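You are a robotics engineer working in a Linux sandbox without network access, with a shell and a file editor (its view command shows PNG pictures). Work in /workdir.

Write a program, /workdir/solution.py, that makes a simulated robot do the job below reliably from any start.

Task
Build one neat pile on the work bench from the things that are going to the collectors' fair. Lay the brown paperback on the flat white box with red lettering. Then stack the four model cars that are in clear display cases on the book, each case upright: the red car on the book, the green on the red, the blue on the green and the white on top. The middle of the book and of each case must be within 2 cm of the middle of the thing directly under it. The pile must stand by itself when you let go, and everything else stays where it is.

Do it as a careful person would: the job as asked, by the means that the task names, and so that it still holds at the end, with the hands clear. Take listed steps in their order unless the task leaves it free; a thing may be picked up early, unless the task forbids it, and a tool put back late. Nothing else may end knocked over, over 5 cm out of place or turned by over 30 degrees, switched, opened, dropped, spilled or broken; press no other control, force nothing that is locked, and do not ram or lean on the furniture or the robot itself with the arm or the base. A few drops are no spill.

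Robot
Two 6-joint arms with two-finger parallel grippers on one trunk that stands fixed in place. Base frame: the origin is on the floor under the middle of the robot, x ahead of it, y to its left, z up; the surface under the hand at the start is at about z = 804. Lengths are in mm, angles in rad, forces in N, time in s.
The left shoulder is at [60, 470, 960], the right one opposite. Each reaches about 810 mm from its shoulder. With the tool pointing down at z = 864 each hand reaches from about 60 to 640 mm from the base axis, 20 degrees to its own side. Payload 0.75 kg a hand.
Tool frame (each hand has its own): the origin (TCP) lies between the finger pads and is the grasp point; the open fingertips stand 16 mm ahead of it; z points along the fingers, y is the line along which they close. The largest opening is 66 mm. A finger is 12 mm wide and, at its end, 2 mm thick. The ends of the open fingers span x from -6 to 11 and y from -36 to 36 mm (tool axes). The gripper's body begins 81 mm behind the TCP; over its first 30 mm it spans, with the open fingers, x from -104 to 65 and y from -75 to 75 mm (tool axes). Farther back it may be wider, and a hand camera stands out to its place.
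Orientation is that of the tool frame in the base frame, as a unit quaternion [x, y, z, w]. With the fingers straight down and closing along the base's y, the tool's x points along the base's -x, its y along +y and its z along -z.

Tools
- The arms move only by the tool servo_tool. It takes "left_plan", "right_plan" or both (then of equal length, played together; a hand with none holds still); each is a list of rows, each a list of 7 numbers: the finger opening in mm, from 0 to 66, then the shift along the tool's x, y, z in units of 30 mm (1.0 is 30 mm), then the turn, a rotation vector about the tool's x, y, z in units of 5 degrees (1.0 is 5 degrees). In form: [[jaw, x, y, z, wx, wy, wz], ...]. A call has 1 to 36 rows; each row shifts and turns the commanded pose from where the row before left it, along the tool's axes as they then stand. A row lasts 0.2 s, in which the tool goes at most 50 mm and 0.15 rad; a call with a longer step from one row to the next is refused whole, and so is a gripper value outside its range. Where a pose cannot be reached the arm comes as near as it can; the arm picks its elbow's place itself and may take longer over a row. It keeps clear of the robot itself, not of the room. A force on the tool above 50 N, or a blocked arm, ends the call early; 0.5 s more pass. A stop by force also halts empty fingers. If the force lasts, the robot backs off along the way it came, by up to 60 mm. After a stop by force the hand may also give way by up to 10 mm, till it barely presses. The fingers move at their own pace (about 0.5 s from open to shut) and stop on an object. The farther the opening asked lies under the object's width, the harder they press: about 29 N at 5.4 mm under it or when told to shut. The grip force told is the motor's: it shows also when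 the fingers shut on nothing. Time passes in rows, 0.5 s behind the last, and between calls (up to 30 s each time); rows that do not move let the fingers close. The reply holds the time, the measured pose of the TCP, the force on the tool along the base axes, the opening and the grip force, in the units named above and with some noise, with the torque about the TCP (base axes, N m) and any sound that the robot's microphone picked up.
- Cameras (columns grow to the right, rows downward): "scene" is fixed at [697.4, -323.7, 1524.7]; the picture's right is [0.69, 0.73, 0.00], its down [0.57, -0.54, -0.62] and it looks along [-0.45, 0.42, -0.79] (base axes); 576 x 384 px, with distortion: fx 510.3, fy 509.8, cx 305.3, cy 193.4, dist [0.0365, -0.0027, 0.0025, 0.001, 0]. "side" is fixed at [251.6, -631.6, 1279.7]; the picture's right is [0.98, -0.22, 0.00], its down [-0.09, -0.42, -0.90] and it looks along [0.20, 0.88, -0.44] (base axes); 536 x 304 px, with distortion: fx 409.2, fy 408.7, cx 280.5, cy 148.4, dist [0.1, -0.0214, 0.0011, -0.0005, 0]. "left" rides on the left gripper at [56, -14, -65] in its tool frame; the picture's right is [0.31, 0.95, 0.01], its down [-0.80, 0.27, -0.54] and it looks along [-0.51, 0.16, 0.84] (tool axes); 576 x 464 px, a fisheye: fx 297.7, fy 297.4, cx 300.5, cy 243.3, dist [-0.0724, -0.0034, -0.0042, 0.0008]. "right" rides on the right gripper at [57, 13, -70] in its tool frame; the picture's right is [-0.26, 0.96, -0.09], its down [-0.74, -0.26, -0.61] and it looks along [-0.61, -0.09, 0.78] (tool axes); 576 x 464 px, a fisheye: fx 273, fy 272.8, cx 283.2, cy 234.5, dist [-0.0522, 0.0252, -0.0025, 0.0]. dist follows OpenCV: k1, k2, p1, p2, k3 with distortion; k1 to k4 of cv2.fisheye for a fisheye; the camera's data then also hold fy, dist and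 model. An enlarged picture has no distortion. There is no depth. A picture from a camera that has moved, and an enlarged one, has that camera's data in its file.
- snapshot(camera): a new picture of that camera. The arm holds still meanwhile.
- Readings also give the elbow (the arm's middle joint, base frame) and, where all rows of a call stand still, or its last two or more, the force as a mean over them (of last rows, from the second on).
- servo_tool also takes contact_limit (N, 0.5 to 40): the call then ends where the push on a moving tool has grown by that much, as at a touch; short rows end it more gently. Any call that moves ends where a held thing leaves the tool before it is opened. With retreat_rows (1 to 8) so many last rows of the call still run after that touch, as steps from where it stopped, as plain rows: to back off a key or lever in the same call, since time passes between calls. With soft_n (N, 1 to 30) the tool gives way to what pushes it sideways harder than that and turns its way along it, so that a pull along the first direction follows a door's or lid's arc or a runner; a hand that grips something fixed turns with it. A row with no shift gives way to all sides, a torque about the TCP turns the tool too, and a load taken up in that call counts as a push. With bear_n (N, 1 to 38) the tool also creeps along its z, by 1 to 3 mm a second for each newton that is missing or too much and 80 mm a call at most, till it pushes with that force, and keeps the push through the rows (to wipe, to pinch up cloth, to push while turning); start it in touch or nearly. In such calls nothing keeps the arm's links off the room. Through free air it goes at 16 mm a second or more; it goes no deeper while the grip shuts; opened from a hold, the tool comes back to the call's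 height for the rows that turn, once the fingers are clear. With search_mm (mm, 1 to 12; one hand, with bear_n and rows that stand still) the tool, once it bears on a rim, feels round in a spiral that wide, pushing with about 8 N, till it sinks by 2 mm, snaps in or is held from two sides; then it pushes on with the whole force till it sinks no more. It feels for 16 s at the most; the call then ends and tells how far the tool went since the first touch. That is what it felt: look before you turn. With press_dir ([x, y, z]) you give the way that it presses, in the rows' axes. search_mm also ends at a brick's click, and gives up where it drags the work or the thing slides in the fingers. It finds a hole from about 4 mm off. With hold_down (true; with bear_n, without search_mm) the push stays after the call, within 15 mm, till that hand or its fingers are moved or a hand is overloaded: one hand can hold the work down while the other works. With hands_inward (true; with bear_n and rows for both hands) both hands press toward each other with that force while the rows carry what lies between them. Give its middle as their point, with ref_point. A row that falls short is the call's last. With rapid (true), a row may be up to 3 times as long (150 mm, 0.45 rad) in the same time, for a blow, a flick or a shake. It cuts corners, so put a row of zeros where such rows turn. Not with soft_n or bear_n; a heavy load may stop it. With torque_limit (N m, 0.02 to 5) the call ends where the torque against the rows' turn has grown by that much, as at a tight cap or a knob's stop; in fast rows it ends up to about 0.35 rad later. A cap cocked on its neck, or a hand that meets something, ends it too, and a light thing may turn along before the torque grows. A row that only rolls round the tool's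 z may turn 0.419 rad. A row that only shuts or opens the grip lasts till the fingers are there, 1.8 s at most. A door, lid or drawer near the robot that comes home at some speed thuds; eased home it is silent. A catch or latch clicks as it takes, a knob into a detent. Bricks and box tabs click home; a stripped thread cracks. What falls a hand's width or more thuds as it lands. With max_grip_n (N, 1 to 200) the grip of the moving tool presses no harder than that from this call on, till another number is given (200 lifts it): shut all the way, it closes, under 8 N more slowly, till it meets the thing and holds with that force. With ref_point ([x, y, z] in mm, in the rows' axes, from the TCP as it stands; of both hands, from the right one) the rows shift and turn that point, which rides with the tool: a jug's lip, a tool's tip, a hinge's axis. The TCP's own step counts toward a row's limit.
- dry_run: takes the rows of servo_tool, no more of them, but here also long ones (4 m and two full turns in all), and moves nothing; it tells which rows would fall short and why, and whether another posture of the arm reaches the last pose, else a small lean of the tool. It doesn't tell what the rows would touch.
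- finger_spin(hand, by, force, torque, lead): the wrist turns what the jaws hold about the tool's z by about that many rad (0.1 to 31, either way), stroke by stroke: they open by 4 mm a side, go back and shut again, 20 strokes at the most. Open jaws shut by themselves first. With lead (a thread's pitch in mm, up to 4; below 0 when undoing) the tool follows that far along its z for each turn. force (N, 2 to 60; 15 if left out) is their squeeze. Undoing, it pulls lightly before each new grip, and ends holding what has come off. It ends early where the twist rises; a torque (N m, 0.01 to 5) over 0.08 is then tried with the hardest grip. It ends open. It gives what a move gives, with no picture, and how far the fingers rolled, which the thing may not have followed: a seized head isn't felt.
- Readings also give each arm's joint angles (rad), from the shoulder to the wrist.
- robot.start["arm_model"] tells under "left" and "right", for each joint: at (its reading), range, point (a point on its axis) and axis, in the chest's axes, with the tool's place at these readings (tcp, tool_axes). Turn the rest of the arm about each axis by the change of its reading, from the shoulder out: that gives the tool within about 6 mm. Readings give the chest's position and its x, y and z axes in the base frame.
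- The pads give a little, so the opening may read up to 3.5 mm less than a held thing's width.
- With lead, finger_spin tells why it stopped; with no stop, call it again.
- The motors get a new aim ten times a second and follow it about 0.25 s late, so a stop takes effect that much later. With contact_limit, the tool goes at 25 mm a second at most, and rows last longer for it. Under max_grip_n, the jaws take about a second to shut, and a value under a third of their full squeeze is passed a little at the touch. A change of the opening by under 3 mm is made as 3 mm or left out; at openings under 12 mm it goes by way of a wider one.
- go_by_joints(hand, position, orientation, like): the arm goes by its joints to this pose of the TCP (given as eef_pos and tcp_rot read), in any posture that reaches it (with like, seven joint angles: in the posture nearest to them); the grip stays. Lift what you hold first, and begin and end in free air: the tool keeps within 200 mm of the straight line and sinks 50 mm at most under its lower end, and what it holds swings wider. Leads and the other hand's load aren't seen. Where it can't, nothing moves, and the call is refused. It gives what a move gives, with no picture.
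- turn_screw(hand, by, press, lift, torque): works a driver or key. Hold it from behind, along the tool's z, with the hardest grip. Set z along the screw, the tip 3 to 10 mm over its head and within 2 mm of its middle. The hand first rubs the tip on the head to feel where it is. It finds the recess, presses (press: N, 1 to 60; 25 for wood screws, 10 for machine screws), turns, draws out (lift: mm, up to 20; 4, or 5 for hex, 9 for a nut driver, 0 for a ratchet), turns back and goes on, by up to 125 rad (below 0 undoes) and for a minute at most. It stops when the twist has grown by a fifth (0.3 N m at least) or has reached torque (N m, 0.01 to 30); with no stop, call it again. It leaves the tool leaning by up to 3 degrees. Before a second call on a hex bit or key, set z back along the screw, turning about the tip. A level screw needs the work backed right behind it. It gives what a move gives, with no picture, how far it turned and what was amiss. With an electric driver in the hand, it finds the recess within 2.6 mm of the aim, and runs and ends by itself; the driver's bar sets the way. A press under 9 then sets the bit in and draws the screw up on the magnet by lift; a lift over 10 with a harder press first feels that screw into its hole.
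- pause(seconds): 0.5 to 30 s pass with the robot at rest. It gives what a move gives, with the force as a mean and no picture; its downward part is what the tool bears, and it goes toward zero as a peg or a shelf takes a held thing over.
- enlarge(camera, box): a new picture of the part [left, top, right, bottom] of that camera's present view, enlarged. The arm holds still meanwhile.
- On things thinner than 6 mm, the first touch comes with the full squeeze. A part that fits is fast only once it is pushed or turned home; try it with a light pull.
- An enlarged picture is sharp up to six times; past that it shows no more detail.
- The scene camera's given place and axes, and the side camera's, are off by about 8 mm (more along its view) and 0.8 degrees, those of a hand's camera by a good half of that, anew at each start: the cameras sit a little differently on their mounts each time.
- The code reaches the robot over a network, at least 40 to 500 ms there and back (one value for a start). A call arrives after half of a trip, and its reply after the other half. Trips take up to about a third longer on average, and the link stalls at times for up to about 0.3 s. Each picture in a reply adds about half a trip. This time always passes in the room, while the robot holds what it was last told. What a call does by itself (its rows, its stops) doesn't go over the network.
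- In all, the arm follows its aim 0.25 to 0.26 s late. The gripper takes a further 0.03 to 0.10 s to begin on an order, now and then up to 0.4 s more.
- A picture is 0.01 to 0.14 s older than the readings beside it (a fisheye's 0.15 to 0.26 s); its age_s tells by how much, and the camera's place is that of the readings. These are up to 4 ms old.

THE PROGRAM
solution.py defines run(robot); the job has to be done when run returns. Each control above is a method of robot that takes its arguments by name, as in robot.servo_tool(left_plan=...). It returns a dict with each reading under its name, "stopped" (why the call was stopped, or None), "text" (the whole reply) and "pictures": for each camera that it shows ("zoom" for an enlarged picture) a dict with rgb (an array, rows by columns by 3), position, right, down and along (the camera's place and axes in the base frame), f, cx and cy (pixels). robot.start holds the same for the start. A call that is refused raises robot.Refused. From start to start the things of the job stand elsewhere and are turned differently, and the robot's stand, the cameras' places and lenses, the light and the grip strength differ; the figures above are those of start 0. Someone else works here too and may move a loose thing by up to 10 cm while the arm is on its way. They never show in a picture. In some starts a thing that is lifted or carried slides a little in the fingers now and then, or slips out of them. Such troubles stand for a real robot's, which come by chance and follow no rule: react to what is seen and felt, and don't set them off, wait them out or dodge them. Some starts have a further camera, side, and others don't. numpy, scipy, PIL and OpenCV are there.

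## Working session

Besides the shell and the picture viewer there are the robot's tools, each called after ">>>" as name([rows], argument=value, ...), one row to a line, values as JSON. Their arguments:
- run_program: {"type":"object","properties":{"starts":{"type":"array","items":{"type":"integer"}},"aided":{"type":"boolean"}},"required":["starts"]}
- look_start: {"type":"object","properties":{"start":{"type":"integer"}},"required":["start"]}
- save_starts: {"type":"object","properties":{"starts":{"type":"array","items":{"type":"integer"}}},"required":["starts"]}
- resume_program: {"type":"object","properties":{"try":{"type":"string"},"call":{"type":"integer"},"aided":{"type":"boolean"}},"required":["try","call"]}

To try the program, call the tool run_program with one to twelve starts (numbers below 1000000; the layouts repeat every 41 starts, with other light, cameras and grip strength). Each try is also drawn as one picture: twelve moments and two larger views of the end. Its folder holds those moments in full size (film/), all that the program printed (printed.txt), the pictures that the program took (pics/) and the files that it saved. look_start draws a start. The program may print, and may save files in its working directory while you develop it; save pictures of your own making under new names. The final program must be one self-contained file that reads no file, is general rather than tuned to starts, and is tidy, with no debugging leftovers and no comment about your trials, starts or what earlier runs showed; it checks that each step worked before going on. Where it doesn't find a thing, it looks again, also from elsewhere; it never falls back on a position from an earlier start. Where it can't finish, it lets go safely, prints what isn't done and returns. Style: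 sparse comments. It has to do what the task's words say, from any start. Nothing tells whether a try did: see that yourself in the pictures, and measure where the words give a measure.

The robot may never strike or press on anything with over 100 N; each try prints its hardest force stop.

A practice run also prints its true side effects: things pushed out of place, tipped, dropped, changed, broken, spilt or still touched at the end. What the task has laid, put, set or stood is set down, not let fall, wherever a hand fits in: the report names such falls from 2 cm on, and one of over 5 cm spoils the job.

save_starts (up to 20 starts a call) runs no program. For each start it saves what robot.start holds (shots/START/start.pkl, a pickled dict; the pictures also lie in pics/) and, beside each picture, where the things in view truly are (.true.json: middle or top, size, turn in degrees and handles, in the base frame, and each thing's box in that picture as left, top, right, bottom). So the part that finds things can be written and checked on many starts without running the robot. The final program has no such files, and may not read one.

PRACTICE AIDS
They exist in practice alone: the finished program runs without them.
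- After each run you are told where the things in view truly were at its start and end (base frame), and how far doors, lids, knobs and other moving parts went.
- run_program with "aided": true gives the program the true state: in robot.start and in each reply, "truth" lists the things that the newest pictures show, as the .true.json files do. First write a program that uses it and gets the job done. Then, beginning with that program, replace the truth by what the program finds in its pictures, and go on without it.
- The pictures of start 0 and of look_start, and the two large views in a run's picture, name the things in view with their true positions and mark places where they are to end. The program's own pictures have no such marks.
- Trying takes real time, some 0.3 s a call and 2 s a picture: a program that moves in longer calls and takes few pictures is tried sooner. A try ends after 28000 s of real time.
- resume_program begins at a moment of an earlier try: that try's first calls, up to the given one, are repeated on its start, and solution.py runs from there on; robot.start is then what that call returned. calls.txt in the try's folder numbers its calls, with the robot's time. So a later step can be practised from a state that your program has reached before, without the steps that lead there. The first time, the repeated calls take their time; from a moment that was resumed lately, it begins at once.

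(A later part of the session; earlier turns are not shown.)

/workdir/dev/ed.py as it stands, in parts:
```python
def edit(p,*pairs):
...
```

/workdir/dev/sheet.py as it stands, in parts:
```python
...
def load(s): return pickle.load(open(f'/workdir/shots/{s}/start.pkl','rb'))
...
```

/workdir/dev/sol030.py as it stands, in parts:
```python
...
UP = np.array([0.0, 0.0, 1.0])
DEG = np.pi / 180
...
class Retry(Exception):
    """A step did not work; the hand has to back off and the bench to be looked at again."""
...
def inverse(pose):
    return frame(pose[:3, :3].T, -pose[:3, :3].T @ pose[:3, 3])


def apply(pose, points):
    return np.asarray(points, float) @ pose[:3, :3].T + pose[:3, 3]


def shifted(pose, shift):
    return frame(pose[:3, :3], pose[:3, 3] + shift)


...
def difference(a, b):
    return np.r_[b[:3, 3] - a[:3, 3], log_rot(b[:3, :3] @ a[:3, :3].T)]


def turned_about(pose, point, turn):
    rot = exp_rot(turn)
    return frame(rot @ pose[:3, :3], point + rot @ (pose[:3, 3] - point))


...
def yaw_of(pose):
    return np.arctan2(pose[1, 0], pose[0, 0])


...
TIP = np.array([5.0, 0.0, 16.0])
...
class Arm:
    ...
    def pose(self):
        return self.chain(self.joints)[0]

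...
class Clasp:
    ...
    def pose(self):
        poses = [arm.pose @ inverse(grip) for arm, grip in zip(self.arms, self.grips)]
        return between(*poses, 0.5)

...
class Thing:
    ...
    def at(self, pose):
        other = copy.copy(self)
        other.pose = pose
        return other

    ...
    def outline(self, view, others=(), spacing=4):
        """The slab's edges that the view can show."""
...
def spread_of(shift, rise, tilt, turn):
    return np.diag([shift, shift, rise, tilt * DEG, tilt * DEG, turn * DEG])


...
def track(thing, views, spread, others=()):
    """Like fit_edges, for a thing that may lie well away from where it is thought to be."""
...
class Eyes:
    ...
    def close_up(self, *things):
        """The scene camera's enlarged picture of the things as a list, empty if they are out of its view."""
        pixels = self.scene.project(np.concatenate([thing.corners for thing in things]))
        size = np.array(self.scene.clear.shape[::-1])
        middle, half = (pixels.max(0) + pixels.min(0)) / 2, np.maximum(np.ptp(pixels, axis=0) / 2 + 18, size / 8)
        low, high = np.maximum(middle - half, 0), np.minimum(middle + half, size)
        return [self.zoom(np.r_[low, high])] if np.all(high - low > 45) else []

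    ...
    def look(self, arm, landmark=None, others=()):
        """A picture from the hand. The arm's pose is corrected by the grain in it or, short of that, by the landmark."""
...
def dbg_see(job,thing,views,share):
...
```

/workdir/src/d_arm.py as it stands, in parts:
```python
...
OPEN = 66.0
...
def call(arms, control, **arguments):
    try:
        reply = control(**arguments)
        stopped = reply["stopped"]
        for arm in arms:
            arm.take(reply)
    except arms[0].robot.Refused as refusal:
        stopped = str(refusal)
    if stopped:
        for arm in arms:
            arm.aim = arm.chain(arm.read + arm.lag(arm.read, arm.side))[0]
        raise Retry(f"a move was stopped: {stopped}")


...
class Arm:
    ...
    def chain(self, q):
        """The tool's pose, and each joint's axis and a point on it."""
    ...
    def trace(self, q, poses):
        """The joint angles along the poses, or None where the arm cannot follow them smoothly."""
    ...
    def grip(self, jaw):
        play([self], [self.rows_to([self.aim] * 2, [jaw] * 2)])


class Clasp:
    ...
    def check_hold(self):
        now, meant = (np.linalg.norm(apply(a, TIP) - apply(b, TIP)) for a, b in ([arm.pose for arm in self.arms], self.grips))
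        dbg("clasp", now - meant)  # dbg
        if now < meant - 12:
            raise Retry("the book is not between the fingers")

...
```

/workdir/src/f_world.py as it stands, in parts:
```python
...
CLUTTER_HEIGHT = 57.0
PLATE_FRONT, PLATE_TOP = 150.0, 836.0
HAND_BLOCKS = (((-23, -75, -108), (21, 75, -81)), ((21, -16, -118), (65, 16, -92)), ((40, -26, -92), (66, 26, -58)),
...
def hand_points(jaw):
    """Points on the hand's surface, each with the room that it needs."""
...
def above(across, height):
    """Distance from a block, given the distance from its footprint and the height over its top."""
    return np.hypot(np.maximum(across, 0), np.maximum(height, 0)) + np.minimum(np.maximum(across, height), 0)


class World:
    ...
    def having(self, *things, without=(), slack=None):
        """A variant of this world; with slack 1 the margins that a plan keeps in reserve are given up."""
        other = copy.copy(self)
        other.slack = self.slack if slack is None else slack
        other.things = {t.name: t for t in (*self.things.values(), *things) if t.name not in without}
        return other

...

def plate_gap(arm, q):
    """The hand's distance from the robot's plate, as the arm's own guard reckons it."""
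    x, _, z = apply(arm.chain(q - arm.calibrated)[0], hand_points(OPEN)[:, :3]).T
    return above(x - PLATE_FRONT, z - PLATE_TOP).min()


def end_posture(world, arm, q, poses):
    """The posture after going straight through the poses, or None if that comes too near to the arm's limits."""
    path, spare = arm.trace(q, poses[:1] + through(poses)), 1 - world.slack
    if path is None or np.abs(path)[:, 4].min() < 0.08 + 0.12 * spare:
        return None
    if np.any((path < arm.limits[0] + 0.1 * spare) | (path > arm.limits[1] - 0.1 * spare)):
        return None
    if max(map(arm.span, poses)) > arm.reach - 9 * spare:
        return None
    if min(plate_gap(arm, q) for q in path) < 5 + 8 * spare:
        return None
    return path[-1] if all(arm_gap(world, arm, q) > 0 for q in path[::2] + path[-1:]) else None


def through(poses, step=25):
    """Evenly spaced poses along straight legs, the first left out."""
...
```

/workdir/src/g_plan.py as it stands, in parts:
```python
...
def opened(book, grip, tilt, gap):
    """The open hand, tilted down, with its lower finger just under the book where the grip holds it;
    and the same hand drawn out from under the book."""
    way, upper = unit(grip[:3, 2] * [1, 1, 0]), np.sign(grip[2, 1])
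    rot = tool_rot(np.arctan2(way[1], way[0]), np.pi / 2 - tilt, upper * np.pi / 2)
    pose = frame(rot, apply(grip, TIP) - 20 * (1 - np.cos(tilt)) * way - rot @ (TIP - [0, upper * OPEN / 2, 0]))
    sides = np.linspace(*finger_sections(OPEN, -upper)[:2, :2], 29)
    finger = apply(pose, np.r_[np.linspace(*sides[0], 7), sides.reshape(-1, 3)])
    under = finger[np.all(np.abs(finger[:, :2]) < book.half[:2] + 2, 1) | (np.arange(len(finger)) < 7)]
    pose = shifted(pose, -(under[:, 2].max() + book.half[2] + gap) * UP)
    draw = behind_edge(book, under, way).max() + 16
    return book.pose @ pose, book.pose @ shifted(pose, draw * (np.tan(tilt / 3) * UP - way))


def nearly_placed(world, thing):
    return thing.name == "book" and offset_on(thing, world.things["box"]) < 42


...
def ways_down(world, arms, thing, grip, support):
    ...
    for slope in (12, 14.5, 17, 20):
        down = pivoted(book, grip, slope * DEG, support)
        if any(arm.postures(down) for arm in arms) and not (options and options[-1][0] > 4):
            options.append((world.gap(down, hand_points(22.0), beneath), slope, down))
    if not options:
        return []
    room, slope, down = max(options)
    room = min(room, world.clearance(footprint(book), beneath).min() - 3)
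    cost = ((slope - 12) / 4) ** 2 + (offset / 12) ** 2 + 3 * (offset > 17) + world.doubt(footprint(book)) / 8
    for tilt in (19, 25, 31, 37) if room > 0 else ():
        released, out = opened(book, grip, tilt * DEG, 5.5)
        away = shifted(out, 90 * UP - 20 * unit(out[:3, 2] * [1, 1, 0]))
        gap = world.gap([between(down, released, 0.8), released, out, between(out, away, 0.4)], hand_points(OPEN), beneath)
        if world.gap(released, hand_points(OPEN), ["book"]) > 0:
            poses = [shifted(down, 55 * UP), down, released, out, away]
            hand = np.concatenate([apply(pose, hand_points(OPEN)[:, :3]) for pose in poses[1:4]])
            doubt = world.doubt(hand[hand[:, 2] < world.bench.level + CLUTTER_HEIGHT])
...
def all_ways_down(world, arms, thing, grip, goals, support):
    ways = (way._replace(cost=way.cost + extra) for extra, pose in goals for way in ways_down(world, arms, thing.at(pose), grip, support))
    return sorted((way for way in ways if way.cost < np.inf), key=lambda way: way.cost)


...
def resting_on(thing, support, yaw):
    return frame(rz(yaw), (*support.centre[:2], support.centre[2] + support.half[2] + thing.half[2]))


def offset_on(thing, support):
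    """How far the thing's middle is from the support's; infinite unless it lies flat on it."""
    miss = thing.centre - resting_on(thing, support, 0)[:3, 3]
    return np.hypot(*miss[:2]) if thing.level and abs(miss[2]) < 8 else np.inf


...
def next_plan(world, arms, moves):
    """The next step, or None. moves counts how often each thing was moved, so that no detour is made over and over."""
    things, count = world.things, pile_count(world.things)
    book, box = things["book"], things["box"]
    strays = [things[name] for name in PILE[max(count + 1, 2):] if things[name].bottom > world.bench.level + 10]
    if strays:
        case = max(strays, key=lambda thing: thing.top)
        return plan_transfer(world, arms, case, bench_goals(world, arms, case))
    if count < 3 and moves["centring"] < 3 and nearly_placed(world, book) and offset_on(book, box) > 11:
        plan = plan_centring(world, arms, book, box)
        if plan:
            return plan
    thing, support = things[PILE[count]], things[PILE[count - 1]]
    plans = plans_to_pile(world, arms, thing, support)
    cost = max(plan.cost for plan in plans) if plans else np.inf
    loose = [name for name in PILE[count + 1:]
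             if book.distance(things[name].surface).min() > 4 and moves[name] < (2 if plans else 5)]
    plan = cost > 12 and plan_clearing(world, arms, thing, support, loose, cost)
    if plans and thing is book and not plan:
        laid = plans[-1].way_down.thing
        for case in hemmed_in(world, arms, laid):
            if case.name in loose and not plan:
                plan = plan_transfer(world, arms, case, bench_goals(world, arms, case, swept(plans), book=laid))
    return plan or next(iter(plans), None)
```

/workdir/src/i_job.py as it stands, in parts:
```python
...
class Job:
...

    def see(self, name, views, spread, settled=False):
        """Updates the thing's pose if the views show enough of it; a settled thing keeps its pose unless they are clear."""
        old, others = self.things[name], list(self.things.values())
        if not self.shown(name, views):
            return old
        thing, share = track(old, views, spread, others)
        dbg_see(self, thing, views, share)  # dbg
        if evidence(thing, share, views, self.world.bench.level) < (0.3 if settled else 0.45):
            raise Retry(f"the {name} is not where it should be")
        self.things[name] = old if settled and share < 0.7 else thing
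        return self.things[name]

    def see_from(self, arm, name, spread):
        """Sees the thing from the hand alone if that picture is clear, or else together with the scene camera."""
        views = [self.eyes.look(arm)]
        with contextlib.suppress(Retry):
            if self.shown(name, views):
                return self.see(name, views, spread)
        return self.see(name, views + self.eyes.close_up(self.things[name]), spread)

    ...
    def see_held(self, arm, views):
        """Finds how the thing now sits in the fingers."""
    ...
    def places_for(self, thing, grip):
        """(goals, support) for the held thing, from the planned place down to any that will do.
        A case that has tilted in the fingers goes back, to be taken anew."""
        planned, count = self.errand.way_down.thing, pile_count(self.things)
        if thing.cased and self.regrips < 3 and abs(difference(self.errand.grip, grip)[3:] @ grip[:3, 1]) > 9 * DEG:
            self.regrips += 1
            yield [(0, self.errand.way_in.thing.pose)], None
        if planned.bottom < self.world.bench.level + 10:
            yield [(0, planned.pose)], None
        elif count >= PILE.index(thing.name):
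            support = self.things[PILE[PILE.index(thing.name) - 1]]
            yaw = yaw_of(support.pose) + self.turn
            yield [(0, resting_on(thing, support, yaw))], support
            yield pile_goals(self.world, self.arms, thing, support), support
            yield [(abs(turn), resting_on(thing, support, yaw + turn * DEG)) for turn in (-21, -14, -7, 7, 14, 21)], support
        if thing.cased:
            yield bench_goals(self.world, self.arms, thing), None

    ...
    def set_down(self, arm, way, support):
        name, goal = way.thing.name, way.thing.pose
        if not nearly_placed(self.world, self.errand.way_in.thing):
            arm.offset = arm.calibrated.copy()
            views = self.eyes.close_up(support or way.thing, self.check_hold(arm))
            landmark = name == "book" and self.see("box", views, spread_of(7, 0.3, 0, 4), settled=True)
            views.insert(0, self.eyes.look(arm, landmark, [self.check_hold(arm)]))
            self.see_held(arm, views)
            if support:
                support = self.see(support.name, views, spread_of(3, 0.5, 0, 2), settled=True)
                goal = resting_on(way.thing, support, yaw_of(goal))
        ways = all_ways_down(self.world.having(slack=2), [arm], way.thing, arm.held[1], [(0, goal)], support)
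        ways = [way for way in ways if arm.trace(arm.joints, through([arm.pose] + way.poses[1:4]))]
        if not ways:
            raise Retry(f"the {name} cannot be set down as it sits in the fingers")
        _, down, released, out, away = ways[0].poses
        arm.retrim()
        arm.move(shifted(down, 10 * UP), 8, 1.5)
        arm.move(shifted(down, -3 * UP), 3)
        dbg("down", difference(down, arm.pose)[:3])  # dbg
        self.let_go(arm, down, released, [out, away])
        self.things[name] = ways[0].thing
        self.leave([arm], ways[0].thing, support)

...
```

```bash
cd /workdir && cat > dev/t_snap2.py <<'P'
import sys,pickle,copy,importlib,os; sys.path.insert(0,'/workdir/dev')
import numpy as np
import sol030 as S
from sol030 import *
for run in sys.argv[1:]:
  for o in pickle.load(open('/tmp/snap/%s.pk'%run,'rb')):
    arm,views=o['arm'],o['views']; name,grip=arm.held
    if o['centring']:
        box=o['after']['box']
        for vs,l in ((views[:1],'hand'),(views[1:],'scene'),(views,'both')):
            t,s=track(box,vs,spread_of(8,0.3,0,4),list(o['after'].values()))
            print(run,o['n'],'box',l,views[0].located,[len(box.outline(v,o['after'].values()).points) for v in vs],round(s,2),t.centre-box.centre,round(difference(box.pose,t.pose)[5]/DEG,1))
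    elif name!='book':
        thing,tool=o['before'][name].at(arm.pose@inverse(grip)),arm.pose
        rock = 1 + 15 * abs(tool[2, 1])
        turns = tool[:3, :3] * np.array([rock, 8, rock]) * DEG
        swings = np.cross(turns.T, thing.centre - apply(tool, TIP)).T
        sp=np.block([[tool[:3, :3] * [7, 1, 7], swings], [np.zeros((3, 3)), turns]])
        res=[track(thing.at(shifted(thing.pose,-d*UP)),views,sp,list(o['before'].values())) for d in (0,22)]
        if res[0][1]<.6 or res[1][1]>res[0][1]+.05: print(run,o['n'],name,*[(round(s,2),t.centre-thing.centre) for t,s in res])
P
export OMP_NUM_THREADS=1; python dev/t_snap2.py 030_42 030_48 030_49 030_79 029_38 029_48 | sed 's/np.float64//g; s/array//g'
```

```text
030_42 174 box hand True [67] 0.28 [-1.6 -3.6 -0. ] -1.2
030_42 174 box scene True [25] 0.62 [ 0.4 -1.2 -0. ] 4.6
030_42 174 box both True [67, 25] 0.43 [-3.9 -3.3 -0.1] 4.8
030_42 218 box hand True [77] 0.46 [-1.6 -6.8 -0. ] 9.5
030_42 218 box scene True [0] 0.0 [0. 0. 0.] 0.0
030_42 218 box both True [77, 0] 0.45 [-2.7 -5.  -0.1] 7.4
030_42 258 red ((0.41), ([ -8.1,  -3.2, -11.6])) ((0.89), ([ -4.3,   2.8, -43.8]))
030_48 212 box hand False [129] 0.5 [-9.  -6.5 -0.3] -4.4
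030_48 212 box scene False [84] 0.67 [-9.2 -7.   0. ] -2.6
030_48 212 box both False [129, 84] 0.53 [-9.7 -6.6 -0.4] -3.0
030_48 578 white ((0.89), ([-0.6, -1.4, -0.3])) ((0.95), ([-2.1,  1.2, -9.3]))
030_49 175 box hand True [70] 0.77 [-0.3  3.  -0.1] -0.1
030_49 175 box scene True [98] 0.9 [ 0.6 -0.3  0. ] 0.2
030_49 175 box both True [70, 98] 0.62 [ 0.4  0.1 -0.2] -0.1
030_49 288 red ((0.6), ([ 1.6,  0.6, -1.6])) ((0.66), ([ 1.4,  0.9, -1.8]))
030_79 170 box hand True [81] 0.92 [ 2.  -1.1  0. ] 0.9
030_79 170 box scene True [44] 0.95 [ 0.3  2.3 -0. ] -0.8
030_79 170 box both True [81, 44] 0.81 [ 2.1 -0.9  0.1] 1.0
030_79 239 green ((0.82), ([ 0.9,  2.8, -1. ])) ((0.9), ([ 1.3,  3.1, -0.9]))
030_79 272 blue ((0.79), ([-1.5,  0.9,  2.8])) ((0.85), ([-2.2,  0.4,  1.9]))
029_38 267 box hand True [123] 0.83 [ 0.   0.5 -0. ] -0.8
029_38 267 box scene True [51] 0.94 [ 0.2 -0.5 -0. ] -0.5
029_38 267 box both True [123, 51] 0.88 [-0.1  0.2 -0.2] -0.9
029_48 340 box hand False [33] 1.0 [-0.4  0.4 -0. ] -1.8
029_48 340 box scene False [56] 0.98 [-1.1 -1.2  0. ] -1.1
029_48 340 box both False [33, 56] 0.99 [-1.3 -0.9 -0.3] -1.3
029_48 381 box hand False [75] 0.77 [-0.  1.  0.] -2.5
029_48 381 box scene False [47] 0.98 [-3.2  0.2  0. ] -1.9
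029_48 381 box both False [75, 47] 0.75 [-2.7 -0.6  0.7] -2.1
```

```bash
cd /workdir && cat dev/ed.py && cat > /tmp/e.py <<'P'
import sys; sys.path.insert(0,'/workdir/dev')
from ed import edit
edit('d_arm.py',
('''        stopped = reply["stopped"]
''','''        stopped = reply["stopped"] or ("out of reach" in reply["text"] and "the pose is out of reach")
'''))
edit('f_world.py',
('PLATE_FRONT, PLATE_TOP = 150.0, 836.0','PLATE_FRONT, PLATE_TOP, GUARD_FRONT = 150.0, 837.0, 167.0'),
('''def plate_gap(arm, q):
    """The hand's distance from the robot's plate, as the arm's own guard reckons it."""
    x, _, z = apply(arm.chain(q - arm.calibrated)[0], hand_points(OPEN)[:, :3]).T
    return above(x - PLATE_FRONT, z - PLATE_TOP).min()
''','''def guard_gap(pose):
    """The hand's distance from the zone round the robot's plate that the arms refuse to enter."""
    x, _, z = apply(pose, hand_points(OPEN)[:, :3]).T
    return above(x - GUARD_FRONT, z - PLATE_TOP).min()
'''),
('''    if min(plate_gap(arm, q) for q in path) < 5 + 8 * spare:''',
 '''    if min(guard_gap(arm.chain(q - arm.calibrated)[0]) for q in path) < 2 + 6 * spare:'''))
edit('g_plan.py',
('''    and the same hand drawn out from under the book."""''','''    and the same hand drawn out from under the book, tilted more where the robot's plate is in its way."""'''),
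('''    return book.pose @ pose, book.pose @ shifted(pose, draw * (np.tan(tilt / 3) * UP - way))
''','''    out = shifted(pose, draw * (np.tan(tilt / 3) * UP - way))
    for _ in range(3):
        if guard_gap(book.pose @ out) < 16:
            out = turned_about(out, apply(out, TIP - [0, upper * OPEN / 2, 0]), np.cross(UP, way) * min(5 * DEG, (48 * DEG - tilt) / 3))
    return book.pose @ pose, book.pose @ out
'''),
('(offset / 12) ** 2 + 3 * (offset > 17)','(offset / 12) ** 2 + 4 * (offset > 11)'),
('offset_on(book, box) > 11:','offset_on(book, box) > 13:'))
edit('i_job.py',
('''    def see(self, name, views, spread, settled=False):
        """Updates the thing's pose if the views show enough of it; a settled thing keeps its pose unless they are clear."""
''','''    def see(self, name, views, spread, settled=False, drops=()):
        """Updates the thing's pose if the views show enough of it; a settled thing keeps its pose unless they are clear.
        A thing that fits them poorly is also looked for lower down, by each of the drops."""
'''),
('''        dbg_see(self, thing, views, share)  # dbg
''','''        for drop in drops:
            if share < 0.6:
                lower = track(old.at(shifted(old.pose, -drop * UP)), views, spread, others)
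                thing, share = lower if lower[1] > share + 0.15 else (thing, share)
        dbg_see(self, thing, views, share)  # dbg
'''),
('''            with contextlib.suppress(Retry):
                seen = self.see(thing.name, views, np.block([[tool[:3, :3] * [7, 1, 7], swings], [np.zeros((3, 3)), turns]]))
                arm.held = thing.name, inverse(seen.pose) @ tool
''','''            spread = np.block([[tool[:3, :3] * [7, 1, 7], swings], [np.zeros((3, 3)), turns]])
            with contextlib.suppress(Retry):
                seen = self.see(thing.name, views, spread, drops=(18, 34) if thing.cased else ())
                arm.held = thing.name, inverse(seen.pose) @ tool
'''),
('''        A case that has tilted in the fingers goes back, to be taken anew."""''','''        A case that has tilted or slid far in the fingers goes back, to be taken anew."""'''),
('''        if thing.cased and self.regrips < 3 and abs(difference(self.errand.grip, grip)[3:] @ grip[:3, 1]) > 9 * DEG:
''','''        tilt, depth = abs(difference(self.errand.grip, grip)[3:] @ grip[:3, 1]), thing.half[2] - apply(grip, TIP)[2]
        if thing.cased and self.regrips < 3 and (tilt > 9 * DEG or depth < 11):
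'''),
('''        if not nearly_placed(self.world, self.errand.way_in.thing):
            arm.offset = arm.calibrated.copy()
''','''        _, down, released, out, away = ways[0].poses
''','''        centring = nearly_placed(self.world, self.errand.way_in.thing)
        arm.offset = arm.offset if centring else arm.calibrated.copy()
        views = self.eyes.close_up(support or way.thing, self.check_hold(arm))
        landmark = name == "book" and self.see("box", views, spread_of(7, 0.3, 0, 4), settled=True)
        if not centring:
            views.insert(0, self.eyes.look(arm, landmark, [self.check_hold(arm)]))
            self.see_held(arm, views)
        if support:
            support = self.see(support.name, views, spread_of(3, 0.5, 0, 2), settled=True)
            goal = resting_on(way.thing, support, yaw_of(goal))
        ways = all_ways_down(self.world.having(slack=2), [arm], way.thing, arm.held[1], [(0, goal)], support)
        ways = [way for way in ways if arm.trace(arm.joints, through([arm.pose] + way.poses[1:4]))]
        ways.sort(key=lambda way: end_posture(self.world.having(slack=1), arm, arm.joints, [arm.pose] + way.poses[1:4]) is None)
        if not ways:
            raise Retry(f"the {name} cannot be set down as it sits in the fingers")
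'''))
P
python /tmp/e.py && ./build.sh && grep -n "def set_down" -A32 src/i_job.py; cat dev/t_brief.py dev/t_all.py
```

```text
def edit(p,*pairs):
    p='/workdir/src/'+p; s=open(p).read()
    for x in pairs:
        if len(x)==3:
            a=s.index(x[0]); b=s.index(x[1],a+1) if x[1] else len(s); s=s[:a]+x[2]+s[b:]; continue
        assert s.count(x[0])==1,(p,x[0],s.count(x[0]))
        s=s.replace(*x)
    open(p,'w').write(s)
304:    def set_down(self, arm, way, support):
305-        name, goal = way.thing.name, way.thing.pose
306-        centring = nearly_placed(self.world, self.errand.way_in.thing)
307-        arm.offset = arm.offset if centring else arm.calibrated.copy()
308-        views = self.eyes.close_up(support or way.thing, self.check_hold(arm))
309-        landmark = name == "book" and self.see("box", views, spread_of(7, 0.3, 0, 4), settled=True)
310-        if not centring:
311-            views.insert(0, self.eyes.look(arm, landmark, [self.check_hold(arm)]))
312-            self.see_held(arm, views)
313-        if support:
314-            support = self.see(support.name, views, spread_of(3, 0.5, 0, 2), settled=True)
315-            goal = resting_on(way.thing, support, yaw_of(goal))
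316-        ways = all_ways_down(self.world.having(slack=2), [arm], way.thing, arm.held[1], [(0, goal)], support)
317-        ways = [way for way in ways if arm.trace(arm.joints, through([arm.pose] + way.poses[1:4]))]
318-        ways.sort(key=lambda way: end_posture(self.world.having(slack=1), arm, arm.joints, [arm.pose] + way.poses[1:4]) is None)
319-        if not ways:
320-            raise Retry(f"the {name} cannot be set down as it sits in the fingers")
321-        _, down, released, out, away = ways[0].poses
322-        arm.retrim()
323-        arm.move(shifted(down, 10 * UP), 8, 1.5)
324-        arm.move(shifted(down, -3 * UP), 3)
325-        dbg("down", difference(down, arm.pose)[:3])  # dbg
326-        self.let_go(arm, down, released, [out, away])
327-        self.things[name] = ways[0].thing
328-        self.leave([arm], ways[0].thing, support)
329-
330-    def back_off(self):
331-        """After trouble, takes the hands out into the open, with whatever they still hold."""
332-        for arm, _ in itertools.product(self.arms, range(3)):
333-            with contextlib.suppress(Retry):
334-                if arm.held and not self.holds(arm):
335-                    arm.held = None
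336-                if not arm.held and arm.jaw < 15:
"""Offline plans in brief; optional start:seed perturbs the things"""
from t_plan import *
def brief(W,arms):
    out=[]; moves=collections.Counter(); t=time.time()
    for _ in range(16):
        if pile_count(W.things)==6: break
        for sl in (0,.5,1):
            p=next_plan(W.having(slack=sl),arms,moves)
            if p: break
            out.append('none')
        if p is None: out.append('FAIL'); break
        th=p.way_down.thing; n='push' if p.grip is None else 'clasp' if p.partner else th.name[:2]
        out.append((n if th.bottom<W.bench.level+10 else n.upper())+'%.0f'%p.cost)
        if joint_route(W,p.arm,posture_at(p.arm,*PARK),p.posture) is None: out.append('NOROUTE')
        W=W.having(th); moves[th.name]+=1
    return ' '.join(out)+' %.0fs'%(time.time()-t)
def perturbed(W,seed):
    rng=np.random.default_rng(seed); n=('box','red','green','blue','white')[seed%5]; th=W.things[n]
    for _ in range(200):
        a=rng.random()*6.28; d=rng.uniform(30,100); new=th.at(frame(rz(yaw_of(th.pose)+rng.normal()*.3),th.centre+[d*np.cos(a),d*np.sin(a),0]))
        pts=new.surface[new.surface[:,2]>W.bench.level+12]
        if W.clearance(pts,[n]).min()>8 and W.bench.inset(pts).min()>0: return W.having(new),'%s%s'%(n,new.centre[:2].round().astype(int))
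    return W,''
if __name__=='__main__':
  for a in sys.argv[1:]:
    s=int(a.split(':')[0]); W=pickle.load(open(f'/workdir/cache/world{s}.pk','rb')); W=W[0] if isinstance(W,tuple) else W; note=''
    if ':' in a: W,note=perturbed(W,int(a.split(':')[1]))
    print(a,note,brief(W,arms_of(s%41)),flush=True)
"""Finds the things on cached surveys (saved as cache/T<start>.pk) and compares with the truth."""
import sys,pickle; sys.path.insert(0,'/workdir/dev')
from sol import *
import truth
N={'paperback':['book'],'document box':['box'],'cased model car':CARS}
for s in sys.argv[1:]:
    views,bench=pickle.load(open('/workdir/cache/V%s.pk'%s,'rb'))
    things=find_things(views,bench,{}); pickle.dump(things,open('/workdir/cache/T%s.pk'%s,'wb'))
    D=np.array([min((things[n].centre-t['centre'] for n in N[t['name']] if n in things),key=np.linalg.norm,default=np.full(3,99.)) for t in truth.things(s) if t['name'] in N])
    e=np.linalg.norm(D-np.median(D,0),axis=1).max()
    if e>5 or len(things)<6: print(s,len(things),round(e,1),flush=True)
```

```bash
cd /workdir/dev && export OMP_NUM_THREADS=1; S=$(ls ../cache | grep -E '^world[0-9]+.pk' | sed 's/[a-z.]//g' | sort -n); time (echo $S | xargs -n1 -P2 timeout 270 python t_brief.py > /tmp/brief.txt 2>&1); sort -n /tmp/brief.txt | sed 's/  / /' | paste -sd'|' | fold -w 4000
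```

```text
1 BO19 BO3 RE1 GR1 BL3 WH2 16s|2 wh2 bl0 gr1 BO18 RE0 GR1 wh0 BL10 WH0 79s|3 BO8 RE0 bl0 GR2 BL2 WH10 10s|4 BO8 RE6 GR0 BL0 WH0 7s|5 BO10 BO2 RE1 GR10 BL1 WH1 8s|6 BO16 RE0 GR1 BL0 WH1 17s|7 gr9 BO15 RE0 GR1 BL3 WH5 33s|8 BO20 RE0 GR3 BL1 wh0 WH1 23s|9 BO8 RE0 GR0 BL0 wh0 WH1 8s|10 BO14 BO5 RE0 gr0 GR0 BL9 wh0 WH1 20s|11 BO18 BO3 RE0 wh5 GR12 BL2 WH11 20s|12 BO12 RE0 GR1 BL2 WH2 8s|13 BO15 BO12 RE0 GR26 bl0 BL0 wh2 WH1 24s|14 bl0 wh2 BO6 RE0 GR1 BL0 WH0 19s|15 BO7 RE1 GR0 BL0 WH5 7s|16 re23 gr1 CLASP10 RE1 GR0 BL0 WH0 8s|17 BO11 BO3 RE16 GR1 BL1 WH12 10s|18 BO11 RE0 gr31 GR0 BL2 WH6 10s|19 BO10 RE0 GR25 BL0 WH1 9s|20 BO13 RE0 GR1 BL1 wh0 WH2 16s|21 BO3 RE0 GR1 BL1 WH1 3s|22 bl0 BO11 RE0 GR1 BL0 WH3 24s|23 BO8 RE0 GR0 BL0 WH1 6s|24 BO10 RE7 GR4 BL1 WH1 7s|25 BO8 RE0 GR0 BL0 WH2 8s|26 BO8 RE0 GR0 BL0 WH0 8s|27 BO11 RE0 GR3 BL2 wh0 WH1 11s|28 gr13 BO8 RE1 GR2 BL0 WH3 22s|29 BO4 RE0 GR1 BL1 WH1 4s|30 BO8 RE0 GR9 BL0 WH1 8s|31 BO6 RE0 GR1 BL0 WH2 5s|32 BO14 BO6 RE0 GR2 BL0 WH18 25s|33 BO7 RE0 GR1 BL0 WH1 4s|34 re12 BO4 RE0 GR9 BL0 WH1 7s|35 BO4 RE6 GR0 BL7 WH1 3s|36 re12 BO6 RE1 GR6 BL7 WH2 10s|37 BO4 RE0 GR1 BL0 WH1 3s|38 BO15 RE0 GR8 BL0 wh0 WH1 21s|39 gr7 BO8 RE5 GR1 BL0 WH1 15s|40 BO23 BO3 RE33 GR1 BL1 WH1 24s|41 BO6 RE0 GR3 BL0 WH1 6s|45 BO14 RE2 GR1 BL0 WH0 19s|48 gr9 BO15 RE0 GR1 BL3 WH5 33s|52 none none none FAIL 85s|55 bl0 wh2 BO6 RE0 GR1 BL0 WH0 21s|57 re2 gr1 CLASP8 RE0 GR1 BL0 WH0 10s|59 GR27 BL2 WH7 1s|75 re15 BO4 RE0 GR9 BL0 WH1 7s|93 BO19 BO3 RE0 wh4 GR12 BL2 WH12 22s|98 gr4 BO31 RE2 GR1 BL0 WH0 52s
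real	7m22.512s
user	13m44.681s
sys	0m5.794s
```

```bash
cd /workdir && cp dev/stub.py solution.py && cp dev/sol.py dev/sol032.py && cat solution.py
```

```text
import sys; sys.path.insert(0,'/workdir/dev')
import sol
from rec import Recorder
def run(robot):
    robot=sol.DBG['robot']=Recorder(robot)
    sol.run(robot)
```

>>> run_program(starts=[48,42,57,51,83,54])

```text
start 48: the program ran to its end; ended at 622 s after 328 calls; force stops 0; side effects: none; picture: runs/032_start48/film.png
truly, at the start (base frame, mm): paperback middle [464.0, 217.0, 863.0], turned 91.0 degrees; document box middle [356.0, 183.0, 818.0], turned 74.0 degrees; cased model car middle [542.0, 181.0, 826.0], turned 8.0 degrees; cased model car middle [592.0, 59.0, 826.0], turned 17.0 degrees; cased model car middle [325.0, -199.0, 826.0], turned -85.0 degrees; cased model car middle [408.0, -199.0, 826.0], turned -79.0 degrees; parts box middle [461.0, 306.0, 828.0], turned -88.0 degrees; paint jar cap middle [614.0, -49.0, 843.0], turned -147.0 degrees; paint jar middle [614.0, -49.0, 820.0], turned -147.0 degrees; flat rechargeable battery middle [585.0, -249.0, 810.0], turned -50.0 degrees; paint jar cap middle [637.0, -180.0, 843.0], turned -123.0 degrees; paint jar middle [637.0, -180.0, 820.0], turned -123.0 degrees; paint jar cap middle [686.0, -128.0, 843.0], turned -82.0 degrees; paint jar middle [686.0, -128.0, 820.0], turned -82.0 degrees; dull fastback body shell middle [614.0, 274.0, 811.0], turned -43.0 degrees; front wheels middle [591.0, 367.0, 820.0], turned to -0.0 degrees (shut 0.0, open 360.0)
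truly, at the end (base frame, mm): paperback middle [353.0, 173.0, 843.0], turned 58.0 degrees; document box middle [357.0, 183.0, 817.0], turned 74.0 degrees; cased model car middle [354.0, 174.0, 878.0], turned 74.0 degrees; cased model car middle [352.0, 177.0, 925.0], turned 74.0 degrees; cased model car middle [353.0, 179.0, 972.0], turned -106.0 degrees; cased model car middle [355.0, 182.0, 1019.0], turned -106.0 degrees; parts box middle [461.0, 306.0, 828.0], turned -87.0 degrees; front wheels middle [553.0, 522.0, 818.0], turned to -0.0 degrees (shut 0.0, open 360.0); rebuilt coupe middle [567.0, 541.0, 813.0], turned -127.0 degrees; rear wheels middle [580.0, 559.0, 818.0], turned to -0.0 degrees (shut 0.0, open 360.0); rear wheels middle [596.0, 414.0, 820.0], turned to -0.0 degrees (shut 0.0, open 360.0); front wheels middle [591.0, 367.0, 820.0], turned to -0.0 degrees (shut 0.0, open 360.0); rebuilt sedan middle [593.0, 391.0, 814.0], turned -96.0 degrees
truly, parts that move: front wheels turns from 0 (shut) to 360 (open) degrees: -0 at the start, -0 to -0 on the way, -0 at the end; rear wheels turns from 0 (shut) to 360 (open) degrees: -0 at the start, -0 to -0 on the way, -0 at the end; rear wheels turns from 0 (shut) to 360 (open) degrees: -0 at the start, -0 to -0 on the way, -0 at the end; front wheels turns from 0 (shut) to 360 (open) degrees: -0 at the start, -0 to -0 on the way, -0 at the end; front wheels turns from 0 (shut) to 360 (open) degrees: -0 at the start, -0 to -0 on the way, -0 at the end; rear wheels turns from 0 (shut) to 360 (open) degrees: -0 at the start, -0 to -0 on the way, -0 at the end; buffer switch turns from -12 (shut) to 12 (open) degrees: -12 at the start, -12 to -12 on the way, -12 at the end; sealer switch turns from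 -12 (shut) to 12 (open) degrees: -12 at the start, -12 to -12 on the way, -12 at the end

start 42: the program ran to its end; ended at 501 s after 373 calls; force stops 0; side effects: none; picture: runs/032_start42/film.png
truly, at the start (base frame, mm): paperback middle [481.0, 131.0, 844.0], turned 85.0 degrees; document box middle [332.0, 105.0, 814.0], turned 22.0 degrees; cased model car middle [494.0, -9.0, 822.0], turned 10.0 degrees; cased model car middle [564.0, -76.0, 822.0], turned -3.0 degrees; cased model car middle [380.0, -314.0, 822.0], turned -110.0 degrees; cased model car middle [425.0, -171.0, 822.0], turned -102.0 degrees; paint jar cap middle [595.0, -194.0, 839.0], turned -121.0 degrees; paint jar middle [595.0, -194.0, 816.0], turned -121.0 degrees; flat rechargeable battery middle [548.0, -315.0, 806.0], turned -30.0 degrees; paint jar cap middle [655.0, -183.0, 839.0], turned -143.0 degrees; paint jar middle [655.0, -183.0, 816.0], turned -143.0 degrees; flat rechargeable battery middle [601.0, -379.0, 806.0], turned -4.0 degrees; parts box middle [488.0, 222.0, 824.0], turned -95.0 degrees; paint jar cap middle [705.0, -240.0, 839.0], turned -85.0 degrees; charged rechargeable battery middle [551.0, -454.0, 806.0], turned -24.0 degrees; paint jar middle [705.0, -240.0, 816.0], turned -85.0 degrees
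truly, at the end (base frame, mm): paperback middle [332.0, 116.0, 840.0], turned -45.0 degrees; document box middle [342.0, 109.0, 814.0], turned 28.0 degrees; cased model car middle [333.0, 111.0, 874.0], turned 23.0 degrees; cased model car middle [334.0, 111.0, 921.0], turned 23.0 degrees; cased model car middle [334.0, 115.0, 968.0], turned -156.0 degrees; cased model car middle [335.0, 115.0, 1015.0], turned -155.0 degrees; charged rechargeable battery middle [551.0, -454.0, 806.0], turned -24.0 degrees; resin window mould middle [544.0, -585.0, 806.0], turned -85.0 degrees
truly, parts that move: front wheels turns from 0 (shut) to 360 (open) degrees: -0 at the start, -0 to -0 on the way, -0 at the end; rear wheels turns from 0 (shut) to 360 (open) degrees: -0 at the start, -0 to -0 on the way, -0 at the end; press lever turns from 0 (shut) to 85 (open) degrees: -0 at the start, -0 to -0 on the way, -0 at the end; front wheels turns from 0 (shut) to 360 (open) degrees: -0 at the start, -0 to -0 on the way, -0 at the end; rear wheels turns from 0 (shut) to 360 (open) degrees: -0 at the start, -0 to -0 on the way, -0 at the end; front wheels turns from 0 (shut) to 360 (open) degrees: -0 at the start, -0 to -0 on the way, -0 at the end; rear wheels turns from 0 (shut) to 360 (open) degrees: -0 at the start, -0 to -0 on the way, -0 at the end; battery contact spring slides from 0 (shut) to 2 (open) mm: -0 at the start, -0 to -0 on the way, -0 at the end

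start 57: the program ran to its end; ended at 1055 s after 802 calls; force stops 3, the hardest at 53 N; side effects: none; picture: runs/032_start57/film.png
truly, at the start (base frame, mm): paperback middle [319.0, 150.0, 813.0], turned 167.0 degrees; document box middle [307.0, -52.0, 817.0], turned 48.0 degrees; cased model car middle [424.0, 75.0, 826.0], turned 16.0 degrees; cased model car middle [459.0, -1.0, 826.0], turned -3.0 degrees; cased model car middle [329.0, -391.0, 826.0], turned -104.0 degrees; cased model car middle [394.0, -193.0, 826.0], turned -89.0 degrees; flat rechargeable battery middle [531.0, -306.0, 810.0], turned -62.0 degrees; parts box middle [432.0, 239.0, 827.0], turned -91.0 degrees; paint jar cap middle [601.0, -148.0, 843.0], turned -125.0 degrees; flat rechargeable battery middle [556.0, -373.0, 810.0], turned 19.0 degrees; paint jar cap middle [579.0, -83.0, 843.0], turned -100.0 degrees; dull fastback body shell middle [529.0, 179.0, 811.0], turned -30.0 degrees; paint jar middle [601.0, -148.0, 819.0], turned -125.0 degrees; resin window mould middle [514.0, -464.0, 809.0], turned -132.0 degrees; paint jar middle [579.0, -83.0, 819.0], turned -100.0 degrees; paint jar cap middle [657.0, -273.0, 843.0], turned -88.0 degrees
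truly, at the end (base frame, mm): paperback middle [313.0, -48.0, 843.0], turned -172.0 degrees; document box middle [307.0, -52.0, 817.0], turned 48.0 degrees; cased model car middle [314.0, -51.0, 878.0], turned 49.0 degrees; cased model car middle [316.0, -49.0, 925.0], turned -131.0 degrees; cased model car middle [318.0, -48.0, 972.0], turned -131.0 degrees; cased model car middle [316.0, -50.0, 1019.0], turned -131.0 degrees; resin window mould middle [514.0, -464.0, 809.0], turned -132.0 degrees; parts box middle [450.0, 240.0, 827.0], turned -78.0 degrees; flat rechargeable battery middle [556.0, -373.0, 810.0], turned 19.0 degrees; flat rechargeable battery middle [531.0, -306.0, 810.0], turned -62.0 degrees; resin window mould middle [549.0, -589.0, 809.0], turned -86.0 degrees
truly, parts that move: front wheels turns from 0 (shut) to 360 (open) degrees: -0 at the start, -0 to -0 on the way, -0 at the end; rear wheels turns from 0 (shut) to 360 (open) degrees: -0 at the start, -0 to -0 on the way, -0 at the end; front wheels turns from 0 (shut) to 360 (open) degrees: -0 at the start, -0 to -0 on the way, -0 at the end; front wheels turns from 0 (shut) to 360 (open) degrees: -0 at the start, -0 to -0 on the way, -0 at the end; rear wheels turns from 0 (shut) to 360 (open) degrees: -0 at the start, -0 to -0 on the way, -0 at the end; rear wheels turns from 0 (shut) to 360 (open) degrees: -0 at the start, -0 to -0 on the way, -0 at the end; battery contact spring slides from 0 (shut) to 2 (open) mm: -0 at the start, -0 to -0 on the way, -0 at the end; press lever turns from 0 (shut) to 85 (open) degrees: -0 at the start, -0 to -0 on the way, -0 at the end
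the green is not where it should be
a move was stopped: stopped in row 10 (left hand): the force on the tool passed its limit at 50 N (the readings are from after the stop); the commanded pose is now the measured one
a move was stopped: stopped in row 7 (left hand): the force on the tool passed its limit at 53 N (the readings are from after the stop); the commanded pose is now the measured one
the book is not between the fingers
a move was stopped: stopped in row 6 (left hand): the force on the tool passed its limit at 50 N (the readings are from after the stop); the commanded pose is now the measured one
a move was stopped: stopped in row 4 (left hand): the held thing left the tool; the commanded pose is now the measured one

start 51: the program ran to its end; ended at 652 s after 410 calls; force stops 0; side effects: none; picture: runs/032_start51/film.png
truly, at the start (base frame, mm): paperback middle [444.0, 204.0, 855.0], turned 94.0 degrees; document box middle [361.0, 115.0, 811.0], turned 141.0 degrees; cased model car middle [541.0, 130.0, 820.0], turned 0.0 degrees; cased model car middle [506.0, -107.0, 820.0], turned -10.0 degrees; cased model car middle [407.0, -153.0, 820.0], turned -88.0 degrees; cased model car middle [571.0, -209.0, 820.0], turned -89.0 degrees; parts box middle [435.0, 293.0, 820.0], turned -84.0 degrees; paint jar cap middle [610.0, -60.0, 836.0], turned -94.0 degrees; paint jar middle [610.0, -60.0, 813.0], turned -94.0 degrees; dull van body shell middle [601.0, 230.0, 810.0], turned -69.0 degrees; paint jar cap middle [657.0, -129.0, 836.0], turned -35.0 degrees; dull fastback body shell middle [546.0, 325.0, 805.0], turned -99.0 degrees; paint jar middle [657.0, -129.0, 813.0], turned -35.0 degrees; flat rechargeable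 battery middle [655.0, -278.0, 803.0], turned 7.0 degrees; resin window mould middle [583.0, -381.0, 803.0], turned -132.0 degrees; flat rechargeable battery middle [698.0, -216.0, 803.0], turned 54.0 degrees
truly, at the end (base frame, mm): paperback middle [359.0, 110.0, 837.0], turned 60.0 degrees; document box middle [363.0, 114.0, 811.0], turned 141.0 degrees; cased model car middle [360.0, 109.0, 871.0], turned -38.0 degrees; cased model car middle [359.0, 108.0, 918.0], turned -38.0 degrees; cased model car middle [361.0, 107.0, 965.0], turned -38.0 degrees; cased model car middle [362.0, 108.0, 1012.0], turned -38.0 degrees; parts box middle [435.0, 293.0, 820.0], turned -84.0 degrees; front wheels middle [543.0, 453.0, 814.0], turned to -0.0 degrees (shut 0.0, open 360.0); rebuilt sedan middle [540.0, 476.0, 807.0], turned -85.0 degrees; rebuilt coupe middle [544.0, 598.0, 806.0], turned -41.0 degrees; dull fastback body shell middle [546.0, 325.0, 805.0], turned -99.0 degrees; resin window mould middle [579.0, -480.0, 803.0], turned -45.0 degrees
truly, parts that move: front wheels turns from 0 (shut) to 360 (open) degrees: -0 at the start, -0 to -0 on the way, -0 at the end; rear wheels turns from 0 (shut) to 360 (open) degrees: -0 at the start, -0 to -0 on the way, -0 at the end; rear wheels turns from 0 (shut) to 360 (open) degrees: -0 at the start, -0 to -0 on the way, -0 at the end; front wheels turns from 0 (shut) to 360 (open) degrees: -0 at the start, -0 to -0 on the way, -0 at the end; rear wheels turns from 0 (shut) to 360 (open) degrees: -0 at the start, -0 to -0 on the way, -0 at the end; front wheels turns from 0 (shut) to 360 (open) degrees: -0 at the start, -0 to -0 on the way, -0 at the end; press lever turns from 0 (shut) to 85 (open) degrees: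 -0 at the start, -0 to -0 on the way, -0 at the end; buffer switch turns from -12 (shut) to 12 (open) degrees: -12 at the start, -12 to -12 on the way, -12 at the end

start 83: the program ran to its end; ended at 543 s after 330 calls; force stops 0; side effects: none; picture: runs/032_start83/film.png
truly, at the start (base frame, mm): paperback middle [481.0, 131.0, 844.0], turned 85.0 degrees; document box middle [332.0, 105.0, 814.0], turned 22.0 degrees; cased model car middle [494.0, -9.0, 822.0], turned 10.0 degrees; cased model car middle [564.0, -76.0, 822.0], turned -3.0 degrees; cased model car middle [379.0, -314.0, 822.0], turned -110.0 degrees; cased model car middle [425.0, -171.0, 822.0], turned -102.0 degrees; paint jar cap middle [595.0, -194.0, 839.0], turned -121.0 degrees; flat rechargeable battery middle [548.0, -315.0, 806.0], turned -30.0 degrees; paint jar middle [595.0, -194.0, 816.0], turned -121.0 degrees; paint jar cap middle [655.0, -183.0, 839.0], turned -143.0 degrees; flat rechargeable battery middle [600.0, -379.0, 806.0], turned -4.0 degrees; paint jar middle [655.0, -183.0, 816.0], turned -143.0 degrees; scrap sedan middle [640.0, 611.0, 810.0], turned -105.0 degrees; charged rechargeable battery middle [551.0, -454.0, 806.0], turned -24.0 degrees; torn mould middle [643.0, 818.0, 806.0], turned -107.0 degrees; paint jar cap middle [705.0, -240.0, 839.0], turned -85.0 degrees
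truly, at the end (base frame, mm): paperback middle [330.0, 118.0, 840.0], turned -81.0 degrees; document box middle [332.0, 105.0, 814.0], turned 22.0 degrees; cased model car middle [333.0, 118.0, 874.0], turned 23.0 degrees; cased model car middle [334.0, 120.0, 921.0], turned 23.0 degrees; cased model car middle [336.0, 119.0, 968.0], turned -157.0 degrees; cased model car middle [335.0, 117.0, 1015.0], turned -157.0 degrees; charged rechargeable battery middle [551.0, -454.0, 806.0], turned -24.0 degrees; resin window mould middle [543.0, -585.0, 806.0], turned -85.0 degrees; parts box middle [488.0, 222.0, 824.0], turned -95.0 degrees
truly, parts that move: front wheels turns from 0 (shut) to 360 (open) degrees: -0 at the start, -0 to -0 on the way, -0 at the end; rear wheels turns from 0 (shut) to 360 (open) degrees: -0 at the start, -0 to -0 on the way, -0 at the end; front wheels turns from 0 (shut) to 360 (open) degrees: -0 at the start, -0 to -0 on the way, -0 at the end; front wheels turns from 0 (shut) to 360 (open) degrees: -0 at the start, -0 to -0 on the way, -0 at the end; press lever turns from 0 (shut) to 85 (open) degrees: -0 at the start, -0 to -0 on the way, -0 at the end; rear wheels turns from 0 (shut) to 360 (open) degrees: -0 at the start, -0 to -0 on the way, -0 at the end; rear wheels turns from 0 (shut) to 360 (open) degrees: -0 at the start, -0 to -0 on the way, -0 at the end; battery contact spring slides from 0 (shut) to 2 (open) mm: -0 at the start, -0 to -0 on the way, -0 at the end

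start 54: the program ran to its end; ended at 469 s after 323 calls; force stops 0; side effects: none; picture: runs/032_start54/film.png
truly, at the start (base frame, mm): paperback middle [445.0, 233.0, 855.0], turned 97.0 degrees; document box middle [373.0, 108.0, 807.0], turned -29.0 degrees; cased model car middle [518.0, 139.0, 815.0], turned 21.0 degrees; cased model car middle [477.0, -31.0, 815.0], turned 5.0 degrees; cased model car middle [419.0, -276.0, 815.0], turned -83.0 degrees; cased model car middle [594.0, -283.0, 815.0], turned -90.0 degrees; parts box middle [435.0, 322.0, 819.0], turned -83.0 degrees; paint jar cap middle [617.0, -59.0, 832.0], turned -86.0 degrees; paint jar middle [617.0, -59.0, 809.0], turned -86.0 degrees; dull fastback body shell middle [578.0, 323.0, 800.0], turned -43.0 degrees; flat rechargeable battery middle [648.0, -178.0, 799.0], turned 54.0 degrees; dull van body shell middle [669.0, 153.0, 806.0], turned -139.0 degrees; flat rechargeable battery middle [663.0, -245.0, 799.0], turned 8.0 degrees
truly, at the end (base frame, mm): paperback middle [375.0, 110.0, 833.0], turned 72.0 degrees; document box middle [373.0, 107.0, 807.0], turned -29.0 degrees; cased model car middle [376.0, 109.0, 867.0], turned 89.0 degrees; cased model car middle [376.0, 110.0, 914.0], turned 89.0 degrees; cased model car middle [376.0, 111.0, 961.0], turned -91.0 degrees; cased model car middle [377.0, 111.0, 1008.0], turned -92.0 degrees; parts box middle [435.0, 322.0, 819.0], turned -83.0 degrees; rebuilt sedan middle [530.0, 504.0, 803.0], turned -43.0 degrees
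truly, parts that move: front wheels turns from 0 (shut) to 360 (open) degrees: -0 at the start, -0 to -0 on the way, -0 at the end; rear wheels turns from 0 (shut) to 360 (open) degrees: -0 at the start, -0 to -0 on the way, -0 at the end; buffer switch turns from -12 (shut) to 12 (open) degrees: -12 at the start, -12 to -12 on the way, -12 at the end; sealer switch turns from -12 (shut) to 12 (open) degrees: -12 at the start, -12 to -12 on the way, -12 at the end; battery contact spring slides from 0 (shut) to 2 (open) mm: -0 at the start, -0 to -0 on the way, -0 at the end; press lever turns from 0 (shut) to 85 (open) degrees: -0 at the start, -0 to -0 on the way, -0 at the end; curing lamp tray slides from 0 (shut) to 110 (open) mm: 0 at the start, 0 to 0 on the way, 0 at the end
```

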